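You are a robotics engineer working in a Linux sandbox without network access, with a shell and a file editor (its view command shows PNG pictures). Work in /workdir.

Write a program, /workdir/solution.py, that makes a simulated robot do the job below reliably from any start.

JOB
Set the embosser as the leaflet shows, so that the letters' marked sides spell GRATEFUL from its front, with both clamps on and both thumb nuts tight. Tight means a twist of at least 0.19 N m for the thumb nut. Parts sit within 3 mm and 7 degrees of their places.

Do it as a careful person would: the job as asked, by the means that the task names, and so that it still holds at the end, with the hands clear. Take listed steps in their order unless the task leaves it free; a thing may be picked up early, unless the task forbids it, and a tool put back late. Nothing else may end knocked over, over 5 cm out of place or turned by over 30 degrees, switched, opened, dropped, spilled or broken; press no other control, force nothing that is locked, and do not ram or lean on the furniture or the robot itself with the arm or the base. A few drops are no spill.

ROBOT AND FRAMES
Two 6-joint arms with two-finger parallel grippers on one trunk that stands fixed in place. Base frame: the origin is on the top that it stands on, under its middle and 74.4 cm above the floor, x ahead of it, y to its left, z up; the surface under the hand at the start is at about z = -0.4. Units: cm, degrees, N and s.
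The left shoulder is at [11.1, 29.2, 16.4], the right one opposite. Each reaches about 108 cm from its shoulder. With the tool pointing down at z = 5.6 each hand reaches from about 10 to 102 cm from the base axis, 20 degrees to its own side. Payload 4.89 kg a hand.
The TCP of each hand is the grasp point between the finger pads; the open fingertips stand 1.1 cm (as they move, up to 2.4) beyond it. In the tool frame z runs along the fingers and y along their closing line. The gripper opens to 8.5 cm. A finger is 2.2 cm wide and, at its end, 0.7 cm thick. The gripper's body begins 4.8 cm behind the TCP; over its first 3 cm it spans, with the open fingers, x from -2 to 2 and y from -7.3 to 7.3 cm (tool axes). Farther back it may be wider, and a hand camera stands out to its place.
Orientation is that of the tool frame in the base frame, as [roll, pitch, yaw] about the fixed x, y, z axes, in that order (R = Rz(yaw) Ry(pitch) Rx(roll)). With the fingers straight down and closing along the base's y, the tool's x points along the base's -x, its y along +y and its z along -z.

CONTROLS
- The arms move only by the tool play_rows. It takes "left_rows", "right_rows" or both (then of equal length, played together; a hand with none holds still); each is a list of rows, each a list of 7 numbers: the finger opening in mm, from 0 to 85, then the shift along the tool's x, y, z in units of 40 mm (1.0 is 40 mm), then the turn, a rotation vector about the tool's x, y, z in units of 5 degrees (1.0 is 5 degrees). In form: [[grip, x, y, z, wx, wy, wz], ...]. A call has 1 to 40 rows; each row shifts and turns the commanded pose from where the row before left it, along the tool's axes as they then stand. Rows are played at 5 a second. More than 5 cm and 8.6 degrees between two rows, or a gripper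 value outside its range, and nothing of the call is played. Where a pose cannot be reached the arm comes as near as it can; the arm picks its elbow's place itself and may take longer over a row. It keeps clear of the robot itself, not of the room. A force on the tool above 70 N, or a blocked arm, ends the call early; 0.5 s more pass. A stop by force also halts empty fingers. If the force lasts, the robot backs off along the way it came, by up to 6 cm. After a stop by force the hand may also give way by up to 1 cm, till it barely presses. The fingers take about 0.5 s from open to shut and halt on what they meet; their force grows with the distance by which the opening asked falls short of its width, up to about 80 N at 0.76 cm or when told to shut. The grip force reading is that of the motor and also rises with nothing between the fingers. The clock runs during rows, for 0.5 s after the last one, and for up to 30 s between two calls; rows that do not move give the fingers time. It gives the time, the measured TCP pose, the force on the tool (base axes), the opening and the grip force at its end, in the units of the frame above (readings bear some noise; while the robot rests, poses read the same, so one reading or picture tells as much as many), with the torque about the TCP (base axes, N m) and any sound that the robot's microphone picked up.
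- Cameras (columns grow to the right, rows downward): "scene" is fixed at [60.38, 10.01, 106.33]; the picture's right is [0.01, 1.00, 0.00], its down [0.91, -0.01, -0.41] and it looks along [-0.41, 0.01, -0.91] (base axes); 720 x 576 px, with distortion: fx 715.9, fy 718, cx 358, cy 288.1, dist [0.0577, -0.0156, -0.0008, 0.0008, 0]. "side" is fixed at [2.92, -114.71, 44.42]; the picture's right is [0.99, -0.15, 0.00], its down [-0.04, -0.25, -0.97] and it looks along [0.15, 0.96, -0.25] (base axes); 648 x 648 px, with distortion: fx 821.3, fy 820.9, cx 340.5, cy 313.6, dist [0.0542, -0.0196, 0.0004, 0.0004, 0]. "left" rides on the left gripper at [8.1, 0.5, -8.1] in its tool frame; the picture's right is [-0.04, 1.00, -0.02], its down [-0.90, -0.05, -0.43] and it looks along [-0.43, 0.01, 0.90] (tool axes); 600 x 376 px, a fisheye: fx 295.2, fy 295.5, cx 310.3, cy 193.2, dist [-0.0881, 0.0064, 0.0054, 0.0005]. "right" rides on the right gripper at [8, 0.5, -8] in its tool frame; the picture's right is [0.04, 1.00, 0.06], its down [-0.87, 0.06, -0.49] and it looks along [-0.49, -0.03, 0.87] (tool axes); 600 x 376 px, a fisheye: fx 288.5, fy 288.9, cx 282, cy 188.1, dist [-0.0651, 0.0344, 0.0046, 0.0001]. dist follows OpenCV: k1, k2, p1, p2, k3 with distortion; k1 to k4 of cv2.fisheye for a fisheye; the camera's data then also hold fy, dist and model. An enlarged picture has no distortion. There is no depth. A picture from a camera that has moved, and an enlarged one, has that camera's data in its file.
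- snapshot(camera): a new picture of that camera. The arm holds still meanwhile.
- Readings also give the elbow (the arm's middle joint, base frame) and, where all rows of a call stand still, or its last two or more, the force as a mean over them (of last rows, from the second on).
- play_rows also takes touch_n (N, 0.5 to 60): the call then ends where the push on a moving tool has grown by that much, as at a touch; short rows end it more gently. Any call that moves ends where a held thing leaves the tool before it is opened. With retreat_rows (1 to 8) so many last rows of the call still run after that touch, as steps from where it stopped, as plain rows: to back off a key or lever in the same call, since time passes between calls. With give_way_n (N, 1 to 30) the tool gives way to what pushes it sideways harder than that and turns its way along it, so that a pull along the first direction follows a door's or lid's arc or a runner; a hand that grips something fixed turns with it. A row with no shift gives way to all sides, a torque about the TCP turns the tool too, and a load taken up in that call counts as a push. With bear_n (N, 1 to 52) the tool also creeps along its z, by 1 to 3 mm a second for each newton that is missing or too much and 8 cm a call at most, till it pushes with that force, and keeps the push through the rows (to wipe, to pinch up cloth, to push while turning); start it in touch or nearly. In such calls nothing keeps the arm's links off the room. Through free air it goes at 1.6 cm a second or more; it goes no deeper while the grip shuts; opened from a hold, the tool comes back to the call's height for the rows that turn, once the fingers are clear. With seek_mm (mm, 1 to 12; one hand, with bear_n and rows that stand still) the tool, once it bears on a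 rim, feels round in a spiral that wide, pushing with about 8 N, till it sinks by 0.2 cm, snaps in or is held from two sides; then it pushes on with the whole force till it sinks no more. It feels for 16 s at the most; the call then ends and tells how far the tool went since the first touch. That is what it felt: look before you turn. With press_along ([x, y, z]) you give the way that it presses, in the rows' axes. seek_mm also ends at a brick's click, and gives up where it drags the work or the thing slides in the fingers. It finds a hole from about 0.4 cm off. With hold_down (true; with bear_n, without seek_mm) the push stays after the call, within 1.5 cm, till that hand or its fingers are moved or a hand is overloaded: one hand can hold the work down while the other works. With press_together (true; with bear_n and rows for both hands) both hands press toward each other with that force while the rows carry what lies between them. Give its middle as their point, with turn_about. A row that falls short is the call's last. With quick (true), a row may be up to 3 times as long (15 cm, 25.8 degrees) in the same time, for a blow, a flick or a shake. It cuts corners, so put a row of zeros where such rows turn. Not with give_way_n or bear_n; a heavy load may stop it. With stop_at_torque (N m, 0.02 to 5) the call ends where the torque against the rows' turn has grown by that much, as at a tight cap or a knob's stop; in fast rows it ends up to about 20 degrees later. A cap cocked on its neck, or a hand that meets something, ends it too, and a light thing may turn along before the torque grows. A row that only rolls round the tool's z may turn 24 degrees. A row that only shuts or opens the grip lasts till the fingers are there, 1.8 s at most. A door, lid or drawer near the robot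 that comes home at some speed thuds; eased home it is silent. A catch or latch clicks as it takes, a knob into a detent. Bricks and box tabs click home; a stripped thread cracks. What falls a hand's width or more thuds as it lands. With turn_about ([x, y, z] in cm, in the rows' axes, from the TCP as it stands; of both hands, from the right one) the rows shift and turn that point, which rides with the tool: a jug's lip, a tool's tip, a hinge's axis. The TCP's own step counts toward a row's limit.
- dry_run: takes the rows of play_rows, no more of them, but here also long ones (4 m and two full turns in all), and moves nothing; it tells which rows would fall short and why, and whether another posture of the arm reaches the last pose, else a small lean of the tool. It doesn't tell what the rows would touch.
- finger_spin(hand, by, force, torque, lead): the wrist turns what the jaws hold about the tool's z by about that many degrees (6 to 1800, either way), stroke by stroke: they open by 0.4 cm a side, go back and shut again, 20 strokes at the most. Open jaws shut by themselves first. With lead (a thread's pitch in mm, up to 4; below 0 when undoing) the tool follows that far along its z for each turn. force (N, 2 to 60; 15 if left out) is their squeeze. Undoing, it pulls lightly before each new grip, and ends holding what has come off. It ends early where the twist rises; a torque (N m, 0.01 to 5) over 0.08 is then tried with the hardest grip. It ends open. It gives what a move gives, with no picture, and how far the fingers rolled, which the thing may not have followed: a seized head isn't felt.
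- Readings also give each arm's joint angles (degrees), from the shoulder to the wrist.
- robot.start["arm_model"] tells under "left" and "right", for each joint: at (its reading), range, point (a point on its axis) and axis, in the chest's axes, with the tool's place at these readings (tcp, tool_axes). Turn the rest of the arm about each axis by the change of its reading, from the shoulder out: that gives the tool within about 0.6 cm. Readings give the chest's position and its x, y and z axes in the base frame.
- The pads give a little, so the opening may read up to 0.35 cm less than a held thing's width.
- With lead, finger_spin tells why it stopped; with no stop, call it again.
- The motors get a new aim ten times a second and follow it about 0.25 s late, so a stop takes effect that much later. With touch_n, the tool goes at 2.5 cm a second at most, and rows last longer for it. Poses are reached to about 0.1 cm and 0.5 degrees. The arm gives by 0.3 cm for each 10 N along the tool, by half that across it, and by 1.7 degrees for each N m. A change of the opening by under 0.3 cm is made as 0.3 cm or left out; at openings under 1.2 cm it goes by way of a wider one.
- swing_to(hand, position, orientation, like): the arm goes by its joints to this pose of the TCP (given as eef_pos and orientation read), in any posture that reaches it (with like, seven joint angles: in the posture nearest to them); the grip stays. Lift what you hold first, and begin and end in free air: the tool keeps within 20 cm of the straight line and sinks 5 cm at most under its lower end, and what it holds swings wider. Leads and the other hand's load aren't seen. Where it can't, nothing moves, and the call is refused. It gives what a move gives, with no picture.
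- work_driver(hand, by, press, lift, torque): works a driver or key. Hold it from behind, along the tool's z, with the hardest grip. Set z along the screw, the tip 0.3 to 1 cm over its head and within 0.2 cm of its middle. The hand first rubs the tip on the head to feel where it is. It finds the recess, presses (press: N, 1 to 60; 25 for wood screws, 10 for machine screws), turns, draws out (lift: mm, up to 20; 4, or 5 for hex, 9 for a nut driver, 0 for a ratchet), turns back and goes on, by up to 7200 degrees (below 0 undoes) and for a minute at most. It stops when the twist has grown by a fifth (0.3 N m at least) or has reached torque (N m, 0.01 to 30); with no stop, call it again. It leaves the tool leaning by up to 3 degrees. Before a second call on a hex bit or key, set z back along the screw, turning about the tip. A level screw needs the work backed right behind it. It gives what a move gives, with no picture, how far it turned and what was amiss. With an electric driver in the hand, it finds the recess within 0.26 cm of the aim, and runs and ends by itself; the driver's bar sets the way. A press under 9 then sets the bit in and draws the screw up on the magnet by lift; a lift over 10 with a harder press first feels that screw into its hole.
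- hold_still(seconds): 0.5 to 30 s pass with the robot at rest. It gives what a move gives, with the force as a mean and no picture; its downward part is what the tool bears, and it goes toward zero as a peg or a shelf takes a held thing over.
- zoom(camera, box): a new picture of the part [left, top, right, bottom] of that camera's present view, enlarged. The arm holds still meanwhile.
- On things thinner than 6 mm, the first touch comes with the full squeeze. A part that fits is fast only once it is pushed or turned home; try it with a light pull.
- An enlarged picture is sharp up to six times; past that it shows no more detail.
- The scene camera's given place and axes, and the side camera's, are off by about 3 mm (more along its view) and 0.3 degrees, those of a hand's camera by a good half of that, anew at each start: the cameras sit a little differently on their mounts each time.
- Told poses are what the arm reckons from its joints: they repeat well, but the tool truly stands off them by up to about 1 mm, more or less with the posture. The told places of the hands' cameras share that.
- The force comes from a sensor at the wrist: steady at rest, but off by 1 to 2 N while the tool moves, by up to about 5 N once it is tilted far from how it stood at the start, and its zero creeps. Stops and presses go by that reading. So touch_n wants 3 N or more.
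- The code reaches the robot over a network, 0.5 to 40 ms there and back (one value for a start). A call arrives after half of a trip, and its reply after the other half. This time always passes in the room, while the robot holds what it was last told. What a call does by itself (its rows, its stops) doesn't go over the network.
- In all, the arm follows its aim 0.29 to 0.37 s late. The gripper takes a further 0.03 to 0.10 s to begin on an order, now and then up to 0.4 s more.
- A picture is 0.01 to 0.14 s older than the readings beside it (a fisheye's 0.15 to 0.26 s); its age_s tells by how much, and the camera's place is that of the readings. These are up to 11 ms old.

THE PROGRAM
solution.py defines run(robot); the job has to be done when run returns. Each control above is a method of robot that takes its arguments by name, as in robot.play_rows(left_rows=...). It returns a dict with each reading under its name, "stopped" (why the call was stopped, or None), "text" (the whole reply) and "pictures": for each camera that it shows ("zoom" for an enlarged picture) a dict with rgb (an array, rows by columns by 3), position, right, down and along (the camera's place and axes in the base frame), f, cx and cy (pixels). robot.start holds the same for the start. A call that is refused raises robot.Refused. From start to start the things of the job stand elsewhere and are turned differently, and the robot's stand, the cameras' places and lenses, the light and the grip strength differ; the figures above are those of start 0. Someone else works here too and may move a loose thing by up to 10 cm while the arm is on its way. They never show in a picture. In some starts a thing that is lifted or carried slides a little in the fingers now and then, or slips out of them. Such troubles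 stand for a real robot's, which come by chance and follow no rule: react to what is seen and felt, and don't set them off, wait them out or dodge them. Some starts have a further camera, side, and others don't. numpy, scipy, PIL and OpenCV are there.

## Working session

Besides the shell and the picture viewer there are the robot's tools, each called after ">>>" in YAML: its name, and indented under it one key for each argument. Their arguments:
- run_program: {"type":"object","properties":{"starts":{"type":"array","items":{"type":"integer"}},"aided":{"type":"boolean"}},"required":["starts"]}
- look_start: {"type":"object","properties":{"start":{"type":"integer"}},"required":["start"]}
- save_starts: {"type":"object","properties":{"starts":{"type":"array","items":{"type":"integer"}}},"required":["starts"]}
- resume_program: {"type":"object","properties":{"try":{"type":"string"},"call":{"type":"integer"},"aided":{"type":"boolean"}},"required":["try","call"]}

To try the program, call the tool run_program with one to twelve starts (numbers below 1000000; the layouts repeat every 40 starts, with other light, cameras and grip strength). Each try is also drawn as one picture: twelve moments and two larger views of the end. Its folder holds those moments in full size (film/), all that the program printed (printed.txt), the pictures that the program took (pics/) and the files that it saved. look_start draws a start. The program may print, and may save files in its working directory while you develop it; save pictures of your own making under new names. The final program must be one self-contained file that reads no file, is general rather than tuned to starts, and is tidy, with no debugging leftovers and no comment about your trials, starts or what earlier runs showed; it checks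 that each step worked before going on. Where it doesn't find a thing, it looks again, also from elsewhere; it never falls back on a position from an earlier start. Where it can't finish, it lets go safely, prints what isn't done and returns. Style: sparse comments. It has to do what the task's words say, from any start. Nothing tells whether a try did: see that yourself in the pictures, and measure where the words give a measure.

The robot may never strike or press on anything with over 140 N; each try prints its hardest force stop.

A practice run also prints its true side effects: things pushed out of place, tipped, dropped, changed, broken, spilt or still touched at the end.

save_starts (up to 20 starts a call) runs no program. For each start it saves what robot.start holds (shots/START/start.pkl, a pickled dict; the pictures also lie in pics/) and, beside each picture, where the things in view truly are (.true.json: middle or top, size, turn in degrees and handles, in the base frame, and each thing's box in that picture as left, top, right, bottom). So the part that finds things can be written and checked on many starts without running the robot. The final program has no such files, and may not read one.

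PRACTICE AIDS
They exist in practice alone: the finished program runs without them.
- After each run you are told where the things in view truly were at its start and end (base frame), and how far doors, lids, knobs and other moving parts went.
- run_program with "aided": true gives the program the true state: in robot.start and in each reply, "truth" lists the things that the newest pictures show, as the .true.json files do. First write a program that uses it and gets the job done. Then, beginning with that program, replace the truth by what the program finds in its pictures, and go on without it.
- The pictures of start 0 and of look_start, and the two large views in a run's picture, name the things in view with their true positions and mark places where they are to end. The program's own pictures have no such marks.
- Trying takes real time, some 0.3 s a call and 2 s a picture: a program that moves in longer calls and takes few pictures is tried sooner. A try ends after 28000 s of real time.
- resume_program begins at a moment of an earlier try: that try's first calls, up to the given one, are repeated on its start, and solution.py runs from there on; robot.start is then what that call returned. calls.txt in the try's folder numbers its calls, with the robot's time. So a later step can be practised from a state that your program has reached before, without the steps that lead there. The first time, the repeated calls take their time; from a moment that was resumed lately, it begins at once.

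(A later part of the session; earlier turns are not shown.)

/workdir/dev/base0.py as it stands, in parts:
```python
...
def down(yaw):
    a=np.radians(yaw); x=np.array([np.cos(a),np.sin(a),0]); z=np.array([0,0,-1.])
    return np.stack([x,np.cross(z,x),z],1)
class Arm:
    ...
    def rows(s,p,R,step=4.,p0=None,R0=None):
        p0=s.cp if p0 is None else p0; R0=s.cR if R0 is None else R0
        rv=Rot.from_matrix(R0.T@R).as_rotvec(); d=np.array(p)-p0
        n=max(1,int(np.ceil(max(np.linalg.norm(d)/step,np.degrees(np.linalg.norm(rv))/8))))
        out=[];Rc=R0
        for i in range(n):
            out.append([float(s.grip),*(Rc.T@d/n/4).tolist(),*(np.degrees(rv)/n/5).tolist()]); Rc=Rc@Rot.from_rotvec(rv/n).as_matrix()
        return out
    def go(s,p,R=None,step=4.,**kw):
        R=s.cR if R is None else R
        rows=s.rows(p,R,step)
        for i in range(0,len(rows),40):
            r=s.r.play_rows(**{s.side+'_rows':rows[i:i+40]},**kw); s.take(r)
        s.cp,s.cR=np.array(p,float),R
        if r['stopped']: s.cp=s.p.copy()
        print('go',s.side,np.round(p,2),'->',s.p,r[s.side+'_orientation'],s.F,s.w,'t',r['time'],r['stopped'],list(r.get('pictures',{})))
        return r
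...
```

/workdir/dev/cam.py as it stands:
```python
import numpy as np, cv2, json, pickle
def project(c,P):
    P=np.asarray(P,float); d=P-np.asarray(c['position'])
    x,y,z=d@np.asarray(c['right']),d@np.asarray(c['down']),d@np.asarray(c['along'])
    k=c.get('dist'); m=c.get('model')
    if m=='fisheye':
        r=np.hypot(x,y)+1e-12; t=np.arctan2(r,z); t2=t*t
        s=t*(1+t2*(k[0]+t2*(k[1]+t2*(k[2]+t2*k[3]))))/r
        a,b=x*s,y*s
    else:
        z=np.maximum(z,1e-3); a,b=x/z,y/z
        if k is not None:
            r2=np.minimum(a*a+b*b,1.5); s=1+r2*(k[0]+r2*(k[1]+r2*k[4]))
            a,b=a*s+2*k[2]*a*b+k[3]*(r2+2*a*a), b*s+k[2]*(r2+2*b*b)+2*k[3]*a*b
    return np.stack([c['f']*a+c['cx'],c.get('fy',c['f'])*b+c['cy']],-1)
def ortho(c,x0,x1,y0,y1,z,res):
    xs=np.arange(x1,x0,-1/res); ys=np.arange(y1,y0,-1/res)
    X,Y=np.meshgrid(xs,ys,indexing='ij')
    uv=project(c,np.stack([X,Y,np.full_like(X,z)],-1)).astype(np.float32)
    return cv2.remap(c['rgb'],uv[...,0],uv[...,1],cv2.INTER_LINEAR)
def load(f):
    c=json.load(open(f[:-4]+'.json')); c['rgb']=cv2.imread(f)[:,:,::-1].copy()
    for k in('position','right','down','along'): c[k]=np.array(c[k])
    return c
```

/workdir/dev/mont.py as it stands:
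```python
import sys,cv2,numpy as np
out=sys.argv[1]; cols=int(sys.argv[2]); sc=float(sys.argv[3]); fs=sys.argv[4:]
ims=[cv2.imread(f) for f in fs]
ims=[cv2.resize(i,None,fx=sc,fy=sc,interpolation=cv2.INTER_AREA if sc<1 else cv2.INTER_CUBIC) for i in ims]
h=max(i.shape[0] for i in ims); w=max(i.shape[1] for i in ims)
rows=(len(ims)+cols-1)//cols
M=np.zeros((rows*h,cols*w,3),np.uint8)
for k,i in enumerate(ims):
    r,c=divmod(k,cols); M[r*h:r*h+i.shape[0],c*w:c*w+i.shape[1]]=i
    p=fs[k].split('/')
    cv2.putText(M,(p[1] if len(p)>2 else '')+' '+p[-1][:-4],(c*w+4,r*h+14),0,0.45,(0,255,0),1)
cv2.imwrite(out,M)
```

```bash
cd /workdir; d=$(ls -d runs/*|tail -1); cat $d/printed.txt | cut -c1-420; ls $d/pics | grep png
```

```text
go right [ 45 -30  35] -> [ 45.01 -30.02  34.98] [180.0, 0.0, -180.0] [-0.1  0.4 -0.8] 8.51 t 2.0 None []
time: 2.0
left_eef_pos: [50.55, 24.09, 35.52]
left_orientation: [-179.9, 0.1, 179.9]
left_ft_force: [0.1, 0.0, -0.2]
left_ft_torque: [0.0, 0.02, 0.0]
left_gripper_width: 8.51
left_finger_force: 0.1
left_joint angles: [5.6, -4.2, 0.0, 92.9, 88.8, 89.9, 5.6]
left_elbow: [2.79, 41.58, 58.8]
right_eef_pos: [45.01, -30.02, 34.98]
right_orientation: [180.0, 0.0, -180.0]
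right_ft_force: [-0.1, 0.4, -0.8]
right_ft_torque: [-0.06, 0.0, 0.0]
right_gripper_width: 8.51
right_finger_force: 0.1
right_joint angles: [-2.1, -14.5, 0.0, 102.1, 87.6, 90.0, -2.1]
right_elbow: [-4.58, -40.91, 57.6]
right joints allow a turn about the tool's z of: [170.0, -170.0]
chest position: [-0.0, -0.0, 16.4]
chest axes: [[1.0, -0.0001, 0.0], [0.0001, 1.0, 0.0], [0.0, 0.0, 1.0]]
{'stopped': None, 'time': 2.0, 'left_eef_pos': [50.55, 24.09, 35.52], 'left_orientation': [-179.9, 0.1, 179.9], 'left_ft_force': [0.1, 0.0, -0.2], 'left_ft_torque': [0.0, 0.02, 0.0], 'left_gripper_width': 8.51, 'left_finger_force': 0.1, 'left_joint angles': [5.6, -4.2, 0.0, 92.9, 88.8, 89.9, 5.6], 'left_elbow': [2.79, 41.58, 58.8], 'right_eef_pos': [45.01, -30.02, 34.98], 'right_orientation': [180.0, 0.0, -180.0], 'r
go left [35 20 35] -> [35.01 20.   34.96] [-179.9, 0.2, 179.9] [ 0.4 -0.2  0.2] 8.51 t 3.7 None []
24 180 3 every row is in reach
24 90 14 every row is in reach
24 0 25 left hand would fall short: row 20, 21, 22, 23 (row 20: joint 6 at its end (1 is at the shoulder); short by 0.7 cm and 4.0 degrees; another posture of the arm reaches the last pose)
24 -90 14 every row is in reach
22 180 3 left hand would fall short: row 3 (row 3: the arm would meet the robot's body; short by 1.4 cm and 0.0 degrees; no clear posture reaches the last pose from here; it does with the tool turned by [-15.0, 0.0, 0.0] degrees about the base axes)
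22 90 14 left hand would fall short: row 14 (row 14: the arm would meet the robot's body; short by 1.4 cm and 0.0 degrees; no clear posture reaches the last pose from here; it does with the tool turned by [0.0, 15.0, 0.0] degrees about the base axes)
22 0 25 left hand would fall short: row 20, 21, 22, 23 (row 20: joint 6 at its end (1 is at the shoulder); short by 0.7 cm and 4.0 degrees; no clear posture reaches the last pose from here; it does with the tool turned by [11.0, -11.0, 0.0] degrees about the base axes)
22 -90 14 left hand would fall short: row 14 (row 14: the arm would meet the robot's body; short by 1.4 cm and 0.0 degrees; no clear posture reaches the last pose from here; it does with the tool turned by [-15.0, 0.0, 0.0] degrees about the base axes)
20 180 4 left hand would fall short: row 4 (row 4: the arm would meet the robot's body; short by 2.6 cm and 0.0 degrees; no clear posture reaches the last pose from here; it does with the tool turned by [-11.0, 11.0, 0.0] degrees about the base axes)
20 90 15 left hand would fall short: row 15 (row 15: the arm would meet the robot's body; short by 2.6 cm and 0.0 degrees; no clear posture reaches the last pose from here; it does with the tool turned by [0.0, 15.0, 0.0] degrees about the base axes)
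20 0 26 left hand would fall short: row 20, 21, 22, 23 (row 20: joint 6 at its end (1 is at the shoulder); short by 0.7 cm and 4.0 degrees; no clear posture reaches the last pose from here; it does with the tool turned by [-11.0, 11.0, 0.0] degrees about the base axes)
20 -90 15 left hand would fall short: row 15 (row 15: the arm would meet the robot's body; short by 2.6 cm and 0.0 degrees; no clear posture reaches the last pose from here; it does with the tool turned by [-11.0, 11.0, 0.0] degrees about the base axes)
18 180 4 left hand would fall short: row 3, 4 (row 3: the arm would meet the robot's body; short by 0.7 cm and 0.0 degrees; no clear posture reaches the last pose from here; it does with the tool turned by [-11.0, 11.0, 0.0] degrees about the base axes)
18 90 15 left hand would fall short: row 14, 15 (row 14: the arm would meet the robot's body; short by 0.7 cm and 0.0 degrees; no clear posture reaches the last pose from here; it does with the tool turned by [0.0, 15.0, 0.0] degrees about the base axes)
18 0 26 left hand would fall short: row 20, 21, 22, 23 (row 20: joint 6 at its end (1 is at the shoulder); short by 0.7 cm and 4.0 degrees; no clear posture reaches the last pose from here; it does with the tool turned by [15.0, 0.0, 0.0] degrees about the base axes)
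18 -90 15 left hand would fall short: row 14, 15 (row 14: the arm would meet the robot's body; short by 0.6 cm and 0.0 degrees; no clear posture reaches the last pose from here; it does with the tool turned by [-11.0, 11.0, 0.0] degrees about the base axes)
16 180 4 left hand would fall short: row 3, 4 (row 3: the arm would meet the robot's body; short by 1.5 cm and 0.0 degrees; no clear posture reaches the last pose from here; it does with the tool turned by [-21.0, 21.0, 0.0] degrees about the base axes)
16 90 15 left hand would fall short: row 14, 15 (row 14: the arm would meet the robot's body; short by 1.5 cm and 0.0 degrees; no clear posture reaches the last pose from here; it does with the tool turned by [0.0, 30.0, 0.0] degrees about the base axes)
16 0 26 left hand would fall short: row 20, 21, 22, 23, 26 (row 20: joint 6 at its end (1 is at the shoulder); short by 0.7 cm and 4.0 degrees; no clear posture reaches the last pose from here; it does with the tool turned by [30.0, 0.0, 0.0] degrees about the base axes)
16 -90 15 left hand would fall short: row 14, 15 (row 14: the arm would meet the robot's body; short by 1.5 cm and 0.0 degrees; no clear posture reaches the last pose from here; it does with the tool turned by [-21.0, 21.0, 0.0] degrees about the base axes)
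14 180 5 left hand would fall short: row 4, 5 (row 4: the arm would meet the robot's body; short by 3.4 cm and 0.0 degrees; no clear posture reaches the last pose from here; it does with the tool turned by [0.0, 30.0, 0.0] degrees about the base axes)
14 90 16 left hand would fall short: row 15, 16 (row 15: the arm would meet the robot's body; short by 3.4 cm and 0.0 degrees; no clear posture reaches the last pose from here)
14 0 27 left hand would fall short: row 20, 21, 22, 23, 27 (row 20: joint 6 at its end (1 is at the shoulder); short by 0.7 cm and 4.0 degrees; no clear posture reaches the last pose from here; it does with the tool turned by [30.0, 0.0, 0.0] degrees about the base axes)
14 -90 16 left hand would fall short: row 15, 16 (row 15: the arm would meet the robot's body; short by 3.4 cm and 0.0 degrees; no clear posture reaches the last pose from here)
{'stopped': None, 'text': "left hand would fall short: row 15, 16 (row 15: the arm would meet the robot's body; short by 3.4 cm and 0.0 degrees; no clear posture reaches the last pose from here)", 'left hand would fall short': "row 15, 16 (row 15: the arm would meet the robot's body; short by 3.4 cm and 0.0 degrees; no clear posture reaches the last pose from here)"}
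go left [32 11  9] -> [32.01 11.05  8.95] [180.0, 0.0, 179.9] [0.2 0.3 0.1] 8.51 t 5.8 None []
go left [ 32 -11   9] -> [ 32.04 -11.04   9.01] [-179.9, 0.0, 179.9] [-0.1  0.3  0.2] 8.51 t 7.9 None []
go left [32 11  9] -> [32.05 10.97  8.95] [-179.7, 0.0, -90.0] [-0.1 -0.3  0.6] 8.51 t 10.9 None []
go left [ 32 -11   9] -> [ 31.96 -11.1    9.  ] [-179.8, 0.3, -90.1] [0.  0.5 0.2] 8.51 t 12.8 None []
go left [32 11  9] -> [32.2  -6.17  9.01] [179.6, 0.1, -51.9] [-0.4  0.   0. ] 8.51 t 14.7 None []
go left [ 32 -11   9] -> [18.58 11.16  8.95] [179.6, 0.0, -51.9] [0.2 0.2 0.1] 8.51 t 16.7 None []
1.62 times; it has an f, cx and cy of its own {'position': array([23.25,  5.27, 17.69]), 'right': array([-0.7946, -0.6064, -0.0322]), 'down': array([-0.5581,  0.7084,  0.432 ]), 'along': array([-0.2392,  0.3612, -0.9013]), 'f': 466.3, 'cx': 265.8, 'cy': 339.1, 'age_s': 0.188, 'rgb': (600, 600, 3)}
000_left.png
000_right.png
000_scene.png
000_side.png
029_left.png
030_zoom.png
032_left.png
033_zoom.png
036_left.png
037_zoom.png
039_left.png
040_zoom.png
042_left.png
043_zoom.png
046_left.png
047_zoom.png
```

```bash
cd /workdir; d=runs/004_start7/pics; python3 dev/mont.py view/a.png 3 1 $d/029_left.png $d/036_left.png $d/039_left.png $d/030_zoom.png $d/037_zoom.png $d/040_zoom.png; cat runs/004_start7/calls.txt | tail -8 | cut -c1-200
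```

```text
37 12.8 s snapshot
38 12.8 s zoom
39 14.7 s play_rows
40 14.7 s snapshot
41 14.7 s zoom
42 16.7 s play_rows
43 16.7 s snapshot
44 16.7 s zoom
```

View /workdir/view/a.png

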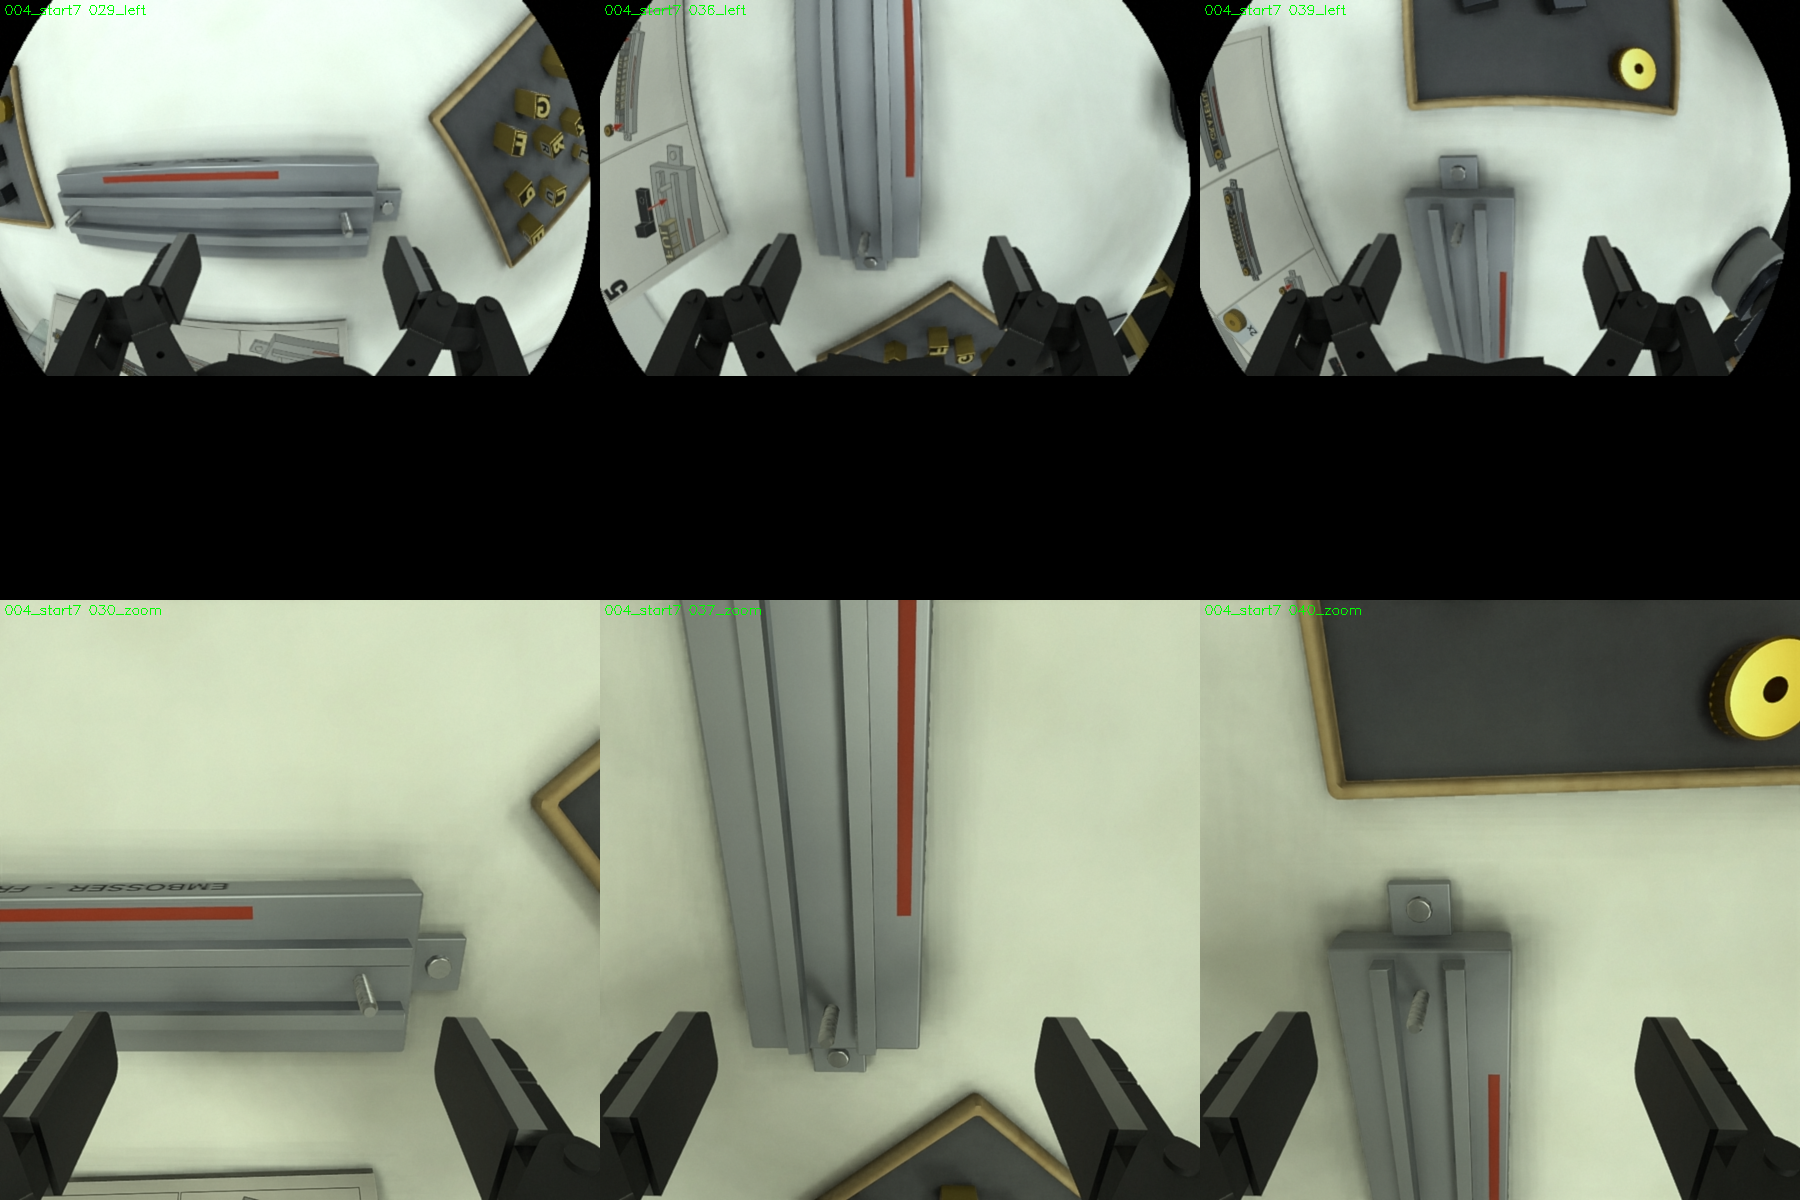

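```bash
cd /workdir; python3 - <<'E'
s=open('dev/base0.py').read()
s=s.replace("        rows=s.rows(p,R,step)\n","        if np.linalg.norm(s.cp-s.p)>0.5: s.cp,s.cR=s.p.copy(),s.R.copy()\n        rows=s.rows(p,R,step)\n")
s+=open('dev/cam.py').read()+'''
def handcam(robot,A):
    c=dict(robot.start['pictures'][A.side]); R0=Rot.from_euler('xyz',robot.start[A.side+'_orientation'],degrees=True).as_matrix(); p0=np.array(robot.start[A.side+'_eef_pos'])
    M=A.R@R0.T
    c['position']=A.p+M@(c['position']-p0)
    for k in('right','down','along'): c[k]=M@c[k]
    return c
def look(robot,A,P,half):
    c=handcam(robot,A); uv=project(c,np.array(P,float)); h=max(40,c['f']*half/np.linalg.norm(c['position']-P))
    b=[max(0,uv[0]-h),max(0,uv[1]-h),min(600,uv[0]+h),min(376,uv[1]+h)]
    r=robot.zoom(camera=A.side,box=[int(v) for v in b]); z=r['pictures']['zoom']
    print('zoom',np.round(b),r['text'][:12],z['f'],z['cx'],z['cy'],np.round(z['along']-c['along'],3),np.round(z['position']-c['position'],2),list(r))
    return r
'''
open('dev/base0.py','w').write(s)
E
cat dev/base0.py > solution.py; cat >> solution.py <<'E'
def run(robot):
    L=Arm(robot,'left'); R=Arm(robot,'right')
    R.go([40,-30,30])
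    R.go([35,-25,8]); look(robot,R,[28.4,-24.9,1.1],3.3); look(robot,R,[33.3,-24.9,1.1],3.3); look(robot,R,[23.7,-27.4,1.3],2)
    R.go([30,-19.2,6],down(180)); look(robot,R,[23.1,-19.2,0.6],2);
    R.go([28.4,-25,7],down(180)); look(robot,R,[28.4,-24.9,1.1],3.3)
    R.go([28.4,-25,7],down(90)); look(robot,R,[28.4,-24.9,1.1],3.3)
    R.go([23.1,-19.2,5],down(90)); look(robot,R,[23.1,-19.2,0.6],2);
    R.go([30,-30,30],down(150))
    R.go([40,-50,35],down(150))
    L.go([35,20,35])
    for P in ([30,11.5,2],[32,-12.5,2]):
        P=np.array(P)
        L.go(P+[7,0,6],down(180)); look(robot,L,P,4); look(robot,L,P,2)
        L.go(P+[0,0,6],down(180)); look(robot,L,P,4); look(robot,L,P,2)
        L.go(P+[0,0,6],down(-90)); look(robot,L,P,4); look(robot,L,P,2)
        L.go(P+[0,0,6],down(180));
        L.go(P+[0,0,6],down(90)); look(robot,L,P,4); look(robot,L,P,2)
        L.go(P+[0,0,8],down(180));
    L.go([35,34,12]); look(robot,L,[28,34,2],9)
    for t in robot.start['truth']:
        if 'letter' in t['name'] and t['centre'][1]>0: look(robot,L,np.array(t['centre'])+[0,0,1],1.5)
E
```

```text
(no output)
```

>>> run_program:
  starts: [7]
  aided: true

```text
start 7: the program ran to its end; ended at 50 s after 54 calls; force stops 0; side effects: none; picture: runs/005_start7/film.png
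truly, at the start (base frame, cm): letter g stamp middle [24.5, 29.9, 1.4], turned -84.0 degrees; letter r stamp middle [27.2, 33.2, 1.4], turned 38.0 degrees; letter a stamp middle [20.1, 33.4, 1.4], turned 157.0 degrees; letter t stamp middle [23.7, -27.4, 1.3], turned -53.0 degrees; letter e stamp middle [36.1, 34.7, 1.4], turned 41.0 degrees; letter f stamp middle [27.6, 27.6, 1.4], turned -89.0 degrees; letter u stamp middle [31.9, 36.3, 1.4], turned 17.0 degrees; letter l stamp middle [27.7, 41.2, 1.4], turned -3.0 degrees; end clamp middle [28.4, -24.9, 1.1], turned 103.0 degrees; end clamp middle [33.3, -24.9, 1.1], turned 104.0 degrees; thumb nut middle [23.1, -19.2, 0.6], turned 142.0 degrees; thumb nut middle [22.8, -32.1, 0.6], turned -165.0 degrees; leaflet middle [58.1, -3.5, 12.6], turned -86.0 degrees; bead jar middle [64.0, -37.2, 4.6], turned 150.0 degrees; letter p stamp middle [31.8, 30.5, 1.3], turned -135.0 degrees; clamp tray middle [28.5, -25.8, 0.0], turned -88.0 degrees
truly, at the end (base frame, cm): letter g stamp middle [24.5, 29.9, 1.4], turned -84.0 degrees; letter r stamp middle [27.2, 33.2, 1.4], turned 38.0 degrees; letter a stamp middle [20.1, 33.4, 1.4], turned 157.0 degrees; letter t stamp middle [23.7, -27.4, 1.3], turned -53.0 degrees; letter e stamp middle [36.1, 34.7, 1.4], turned 41.0 degrees; letter f stamp middle [27.6, 27.6, 1.4], turned -89.0 degrees; letter u stamp middle [31.9, 36.3, 1.4], turned 17.0 degrees; letter l stamp middle [27.7, 41.2, 1.4], turned -3.0 degrees; end clamp middle [28.4, -24.9, 1.1], turned 103.0 degrees; end clamp middle [33.3, -24.9, 1.1], turned 104.0 degrees; thumb nut middle [23.1, -19.2, 0.6], turned 142.0 degrees; thumb nut middle [22.8, -32.1, 0.6], turned -165.0 degrees; letter p stamp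 middle [31.8, 30.5, 1.3], turned -135.0 degrees; type tray middle [28.4, 34.0, 0.1], turned -135.0 degrees; letter k stamp middle [24.9, 37.4, 1.2], turned -135.0 degrees; new plate middle [36.5, -47.7, 1.8], turned -89.0 degrees
09 -12.49   7.95] [180.0, 0.0, 179.9] [0.2 0.1 0.7] 8.51 t 40.8 None []
go left [ 32.  -12.5   8. ] -> [ 32.06 -12.48   8.01] [-180.0, 0.1, 90.0] [0.  0.  0.2] 8.51 t 43.9 None []
zoom [227. 129. 366. 268.] 4.08 times;  1169.9 256.3 271.0 [-0.     0.001 -0.001] [0.01 0.01 0.01] ['stopped', 'text', '4.08 times; it has an f, cx and cy of its own', 'truth', 'pictures']
zoom [257. 159. 337. 239.] 7.34 times;  2107.7 230.8 251.3 [-0.     0.001 -0.001] [0.01 0.01 0.01] ['stopped', 'text', '7.34 times; it has an f, cx and cy of its own', 'truth', 'pictures']
go left [ 32.  -12.5  10. ] -> [ 32.09 -12.51   9.98] [-179.9, 0.2, -179.9] [0.1 0.1 0. ] 8.51 t 46.9 None []
go left [35 34 12] -> [34.98 33.98 12.05] [-179.7, 0.3, 179.9] [-0.4 -0.4  0.3] 8.51 t 49.9 None []
zoom [161.   0. 436. 210.] 1.52 times;  436.9 268.6 497.4 [-0.     0.001 -0.   ] [-0.01 -0.02  0.01] ['stopped', 'text', '1.52 times; it has an f, cx and cy of its own', 'truth', 'pictures']
zoom [193.   0. 273.  64.] 5.32 times;  1525.5 669.3 1340.3 [-0.     0.001 -0.   ] [-0.01 -0.03  0.01] ['stopped', 'text', '5.32 times; it has an f, cx and cy of its own', 'truth', 'pictures']
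zoom [246.  20. 326. 100.] 5.49 times;  1574.9 312.5 1124.4 [-0.     0.002 -0.   ] [-0.01 -0.03  0.01] ['stopped', 'text', '5.49 times; it has an f, cx and cy of its own', 'truth', 'pictures']
zoom [247.   0. 327.   3.] 5.99 times;  1718.2 299.0 1702.8 [-0.     0.002 -0.   ] [ 0.   -0.03  0.01] ['stopped', 'text', '5.99 times; it has an f, cx and cy of its own', 'truth', 'pictures']
zoom [269. 148. 349. 228.] 7.31 times;  2097.2 139.6 327.2 [-0.     0.002 -0.   ] [ 0.   -0.04  0.02] ['stopped', 'text', '7.31 times; it has an f, cx and cy of its own', 'truth', 'pictures']
zoom [161.  32. 241. 112.] 4.93 times;  1416.2 816.9 1015.1 [-0.     0.003 -0.   ] [ 0.   -0.04  0.02] ['stopped', 'text', '4.93 times; it has an f, cx and cy of its own', 'truth', 'pictures']
zoom [294.  91. 374. 171.] 6.66 times;  1910.3 -35.9 743.9 [-0.     0.003 -0.   ] [ 0.01 -0.03  0.02] ['stopped', 'text', '6.66 times; it has an f, cx and cy of its own', 'truth', 'pictures']
zoom [366.  35. 446. 115.] 4.52 times;  1298.4 -382.1 972.8 [-0.     0.003 -0.   ] [ 0.01 -0.04  0.02] ['stopped', 'text', '4.52 times; it has an f, cx and cy of its own', 'truth', 'pictures']
zoom [206.  89. 286. 169.] 6.69 times;  1919.0 599.8 751.0 [-0.     0.003 -0.   ] [ 0.02 -0.04  0.02] ['stopped', 'text', '6.69 times; it has an f, cx and cy of its own', 'truth', 'pictures']
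```

```bash
cd /workdir; d=$(ls -d runs/*|tail -1); echo $d; ls $d/pics | grep png | tr '\n' ' '; python3 dev/mont.py view/a.png 4 0.8 $(ls $d/pics/*zoom.png | head -15)
```

```text
runs/005_start7
000_left.png 000_right.png 000_scene.png 000_side.png 003_zoom.png 004_zoom.png 005_zoom.png 007_zoom.png 010_zoom.png 012_zoom.png 014_zoom.png 021_zoom.png 022_zoom.png 024_zoom.png 025_zoom.png 027_zoom.png 028_zoom.png 032_zoom.png 033_zoom.png 037_zoom.png 038_zoom.png 040_zoom.png 041_zoom.png 044_zoom.png 045_zoom.png 049_zoom.png 050_zoom.png 054_zoom.png 055_zoom.png 056_zoom.png 057_zoom.png 058_zoom.png 059_zoom.png 060_zoom.png 061_zoom.png 062_zoom.png 
```

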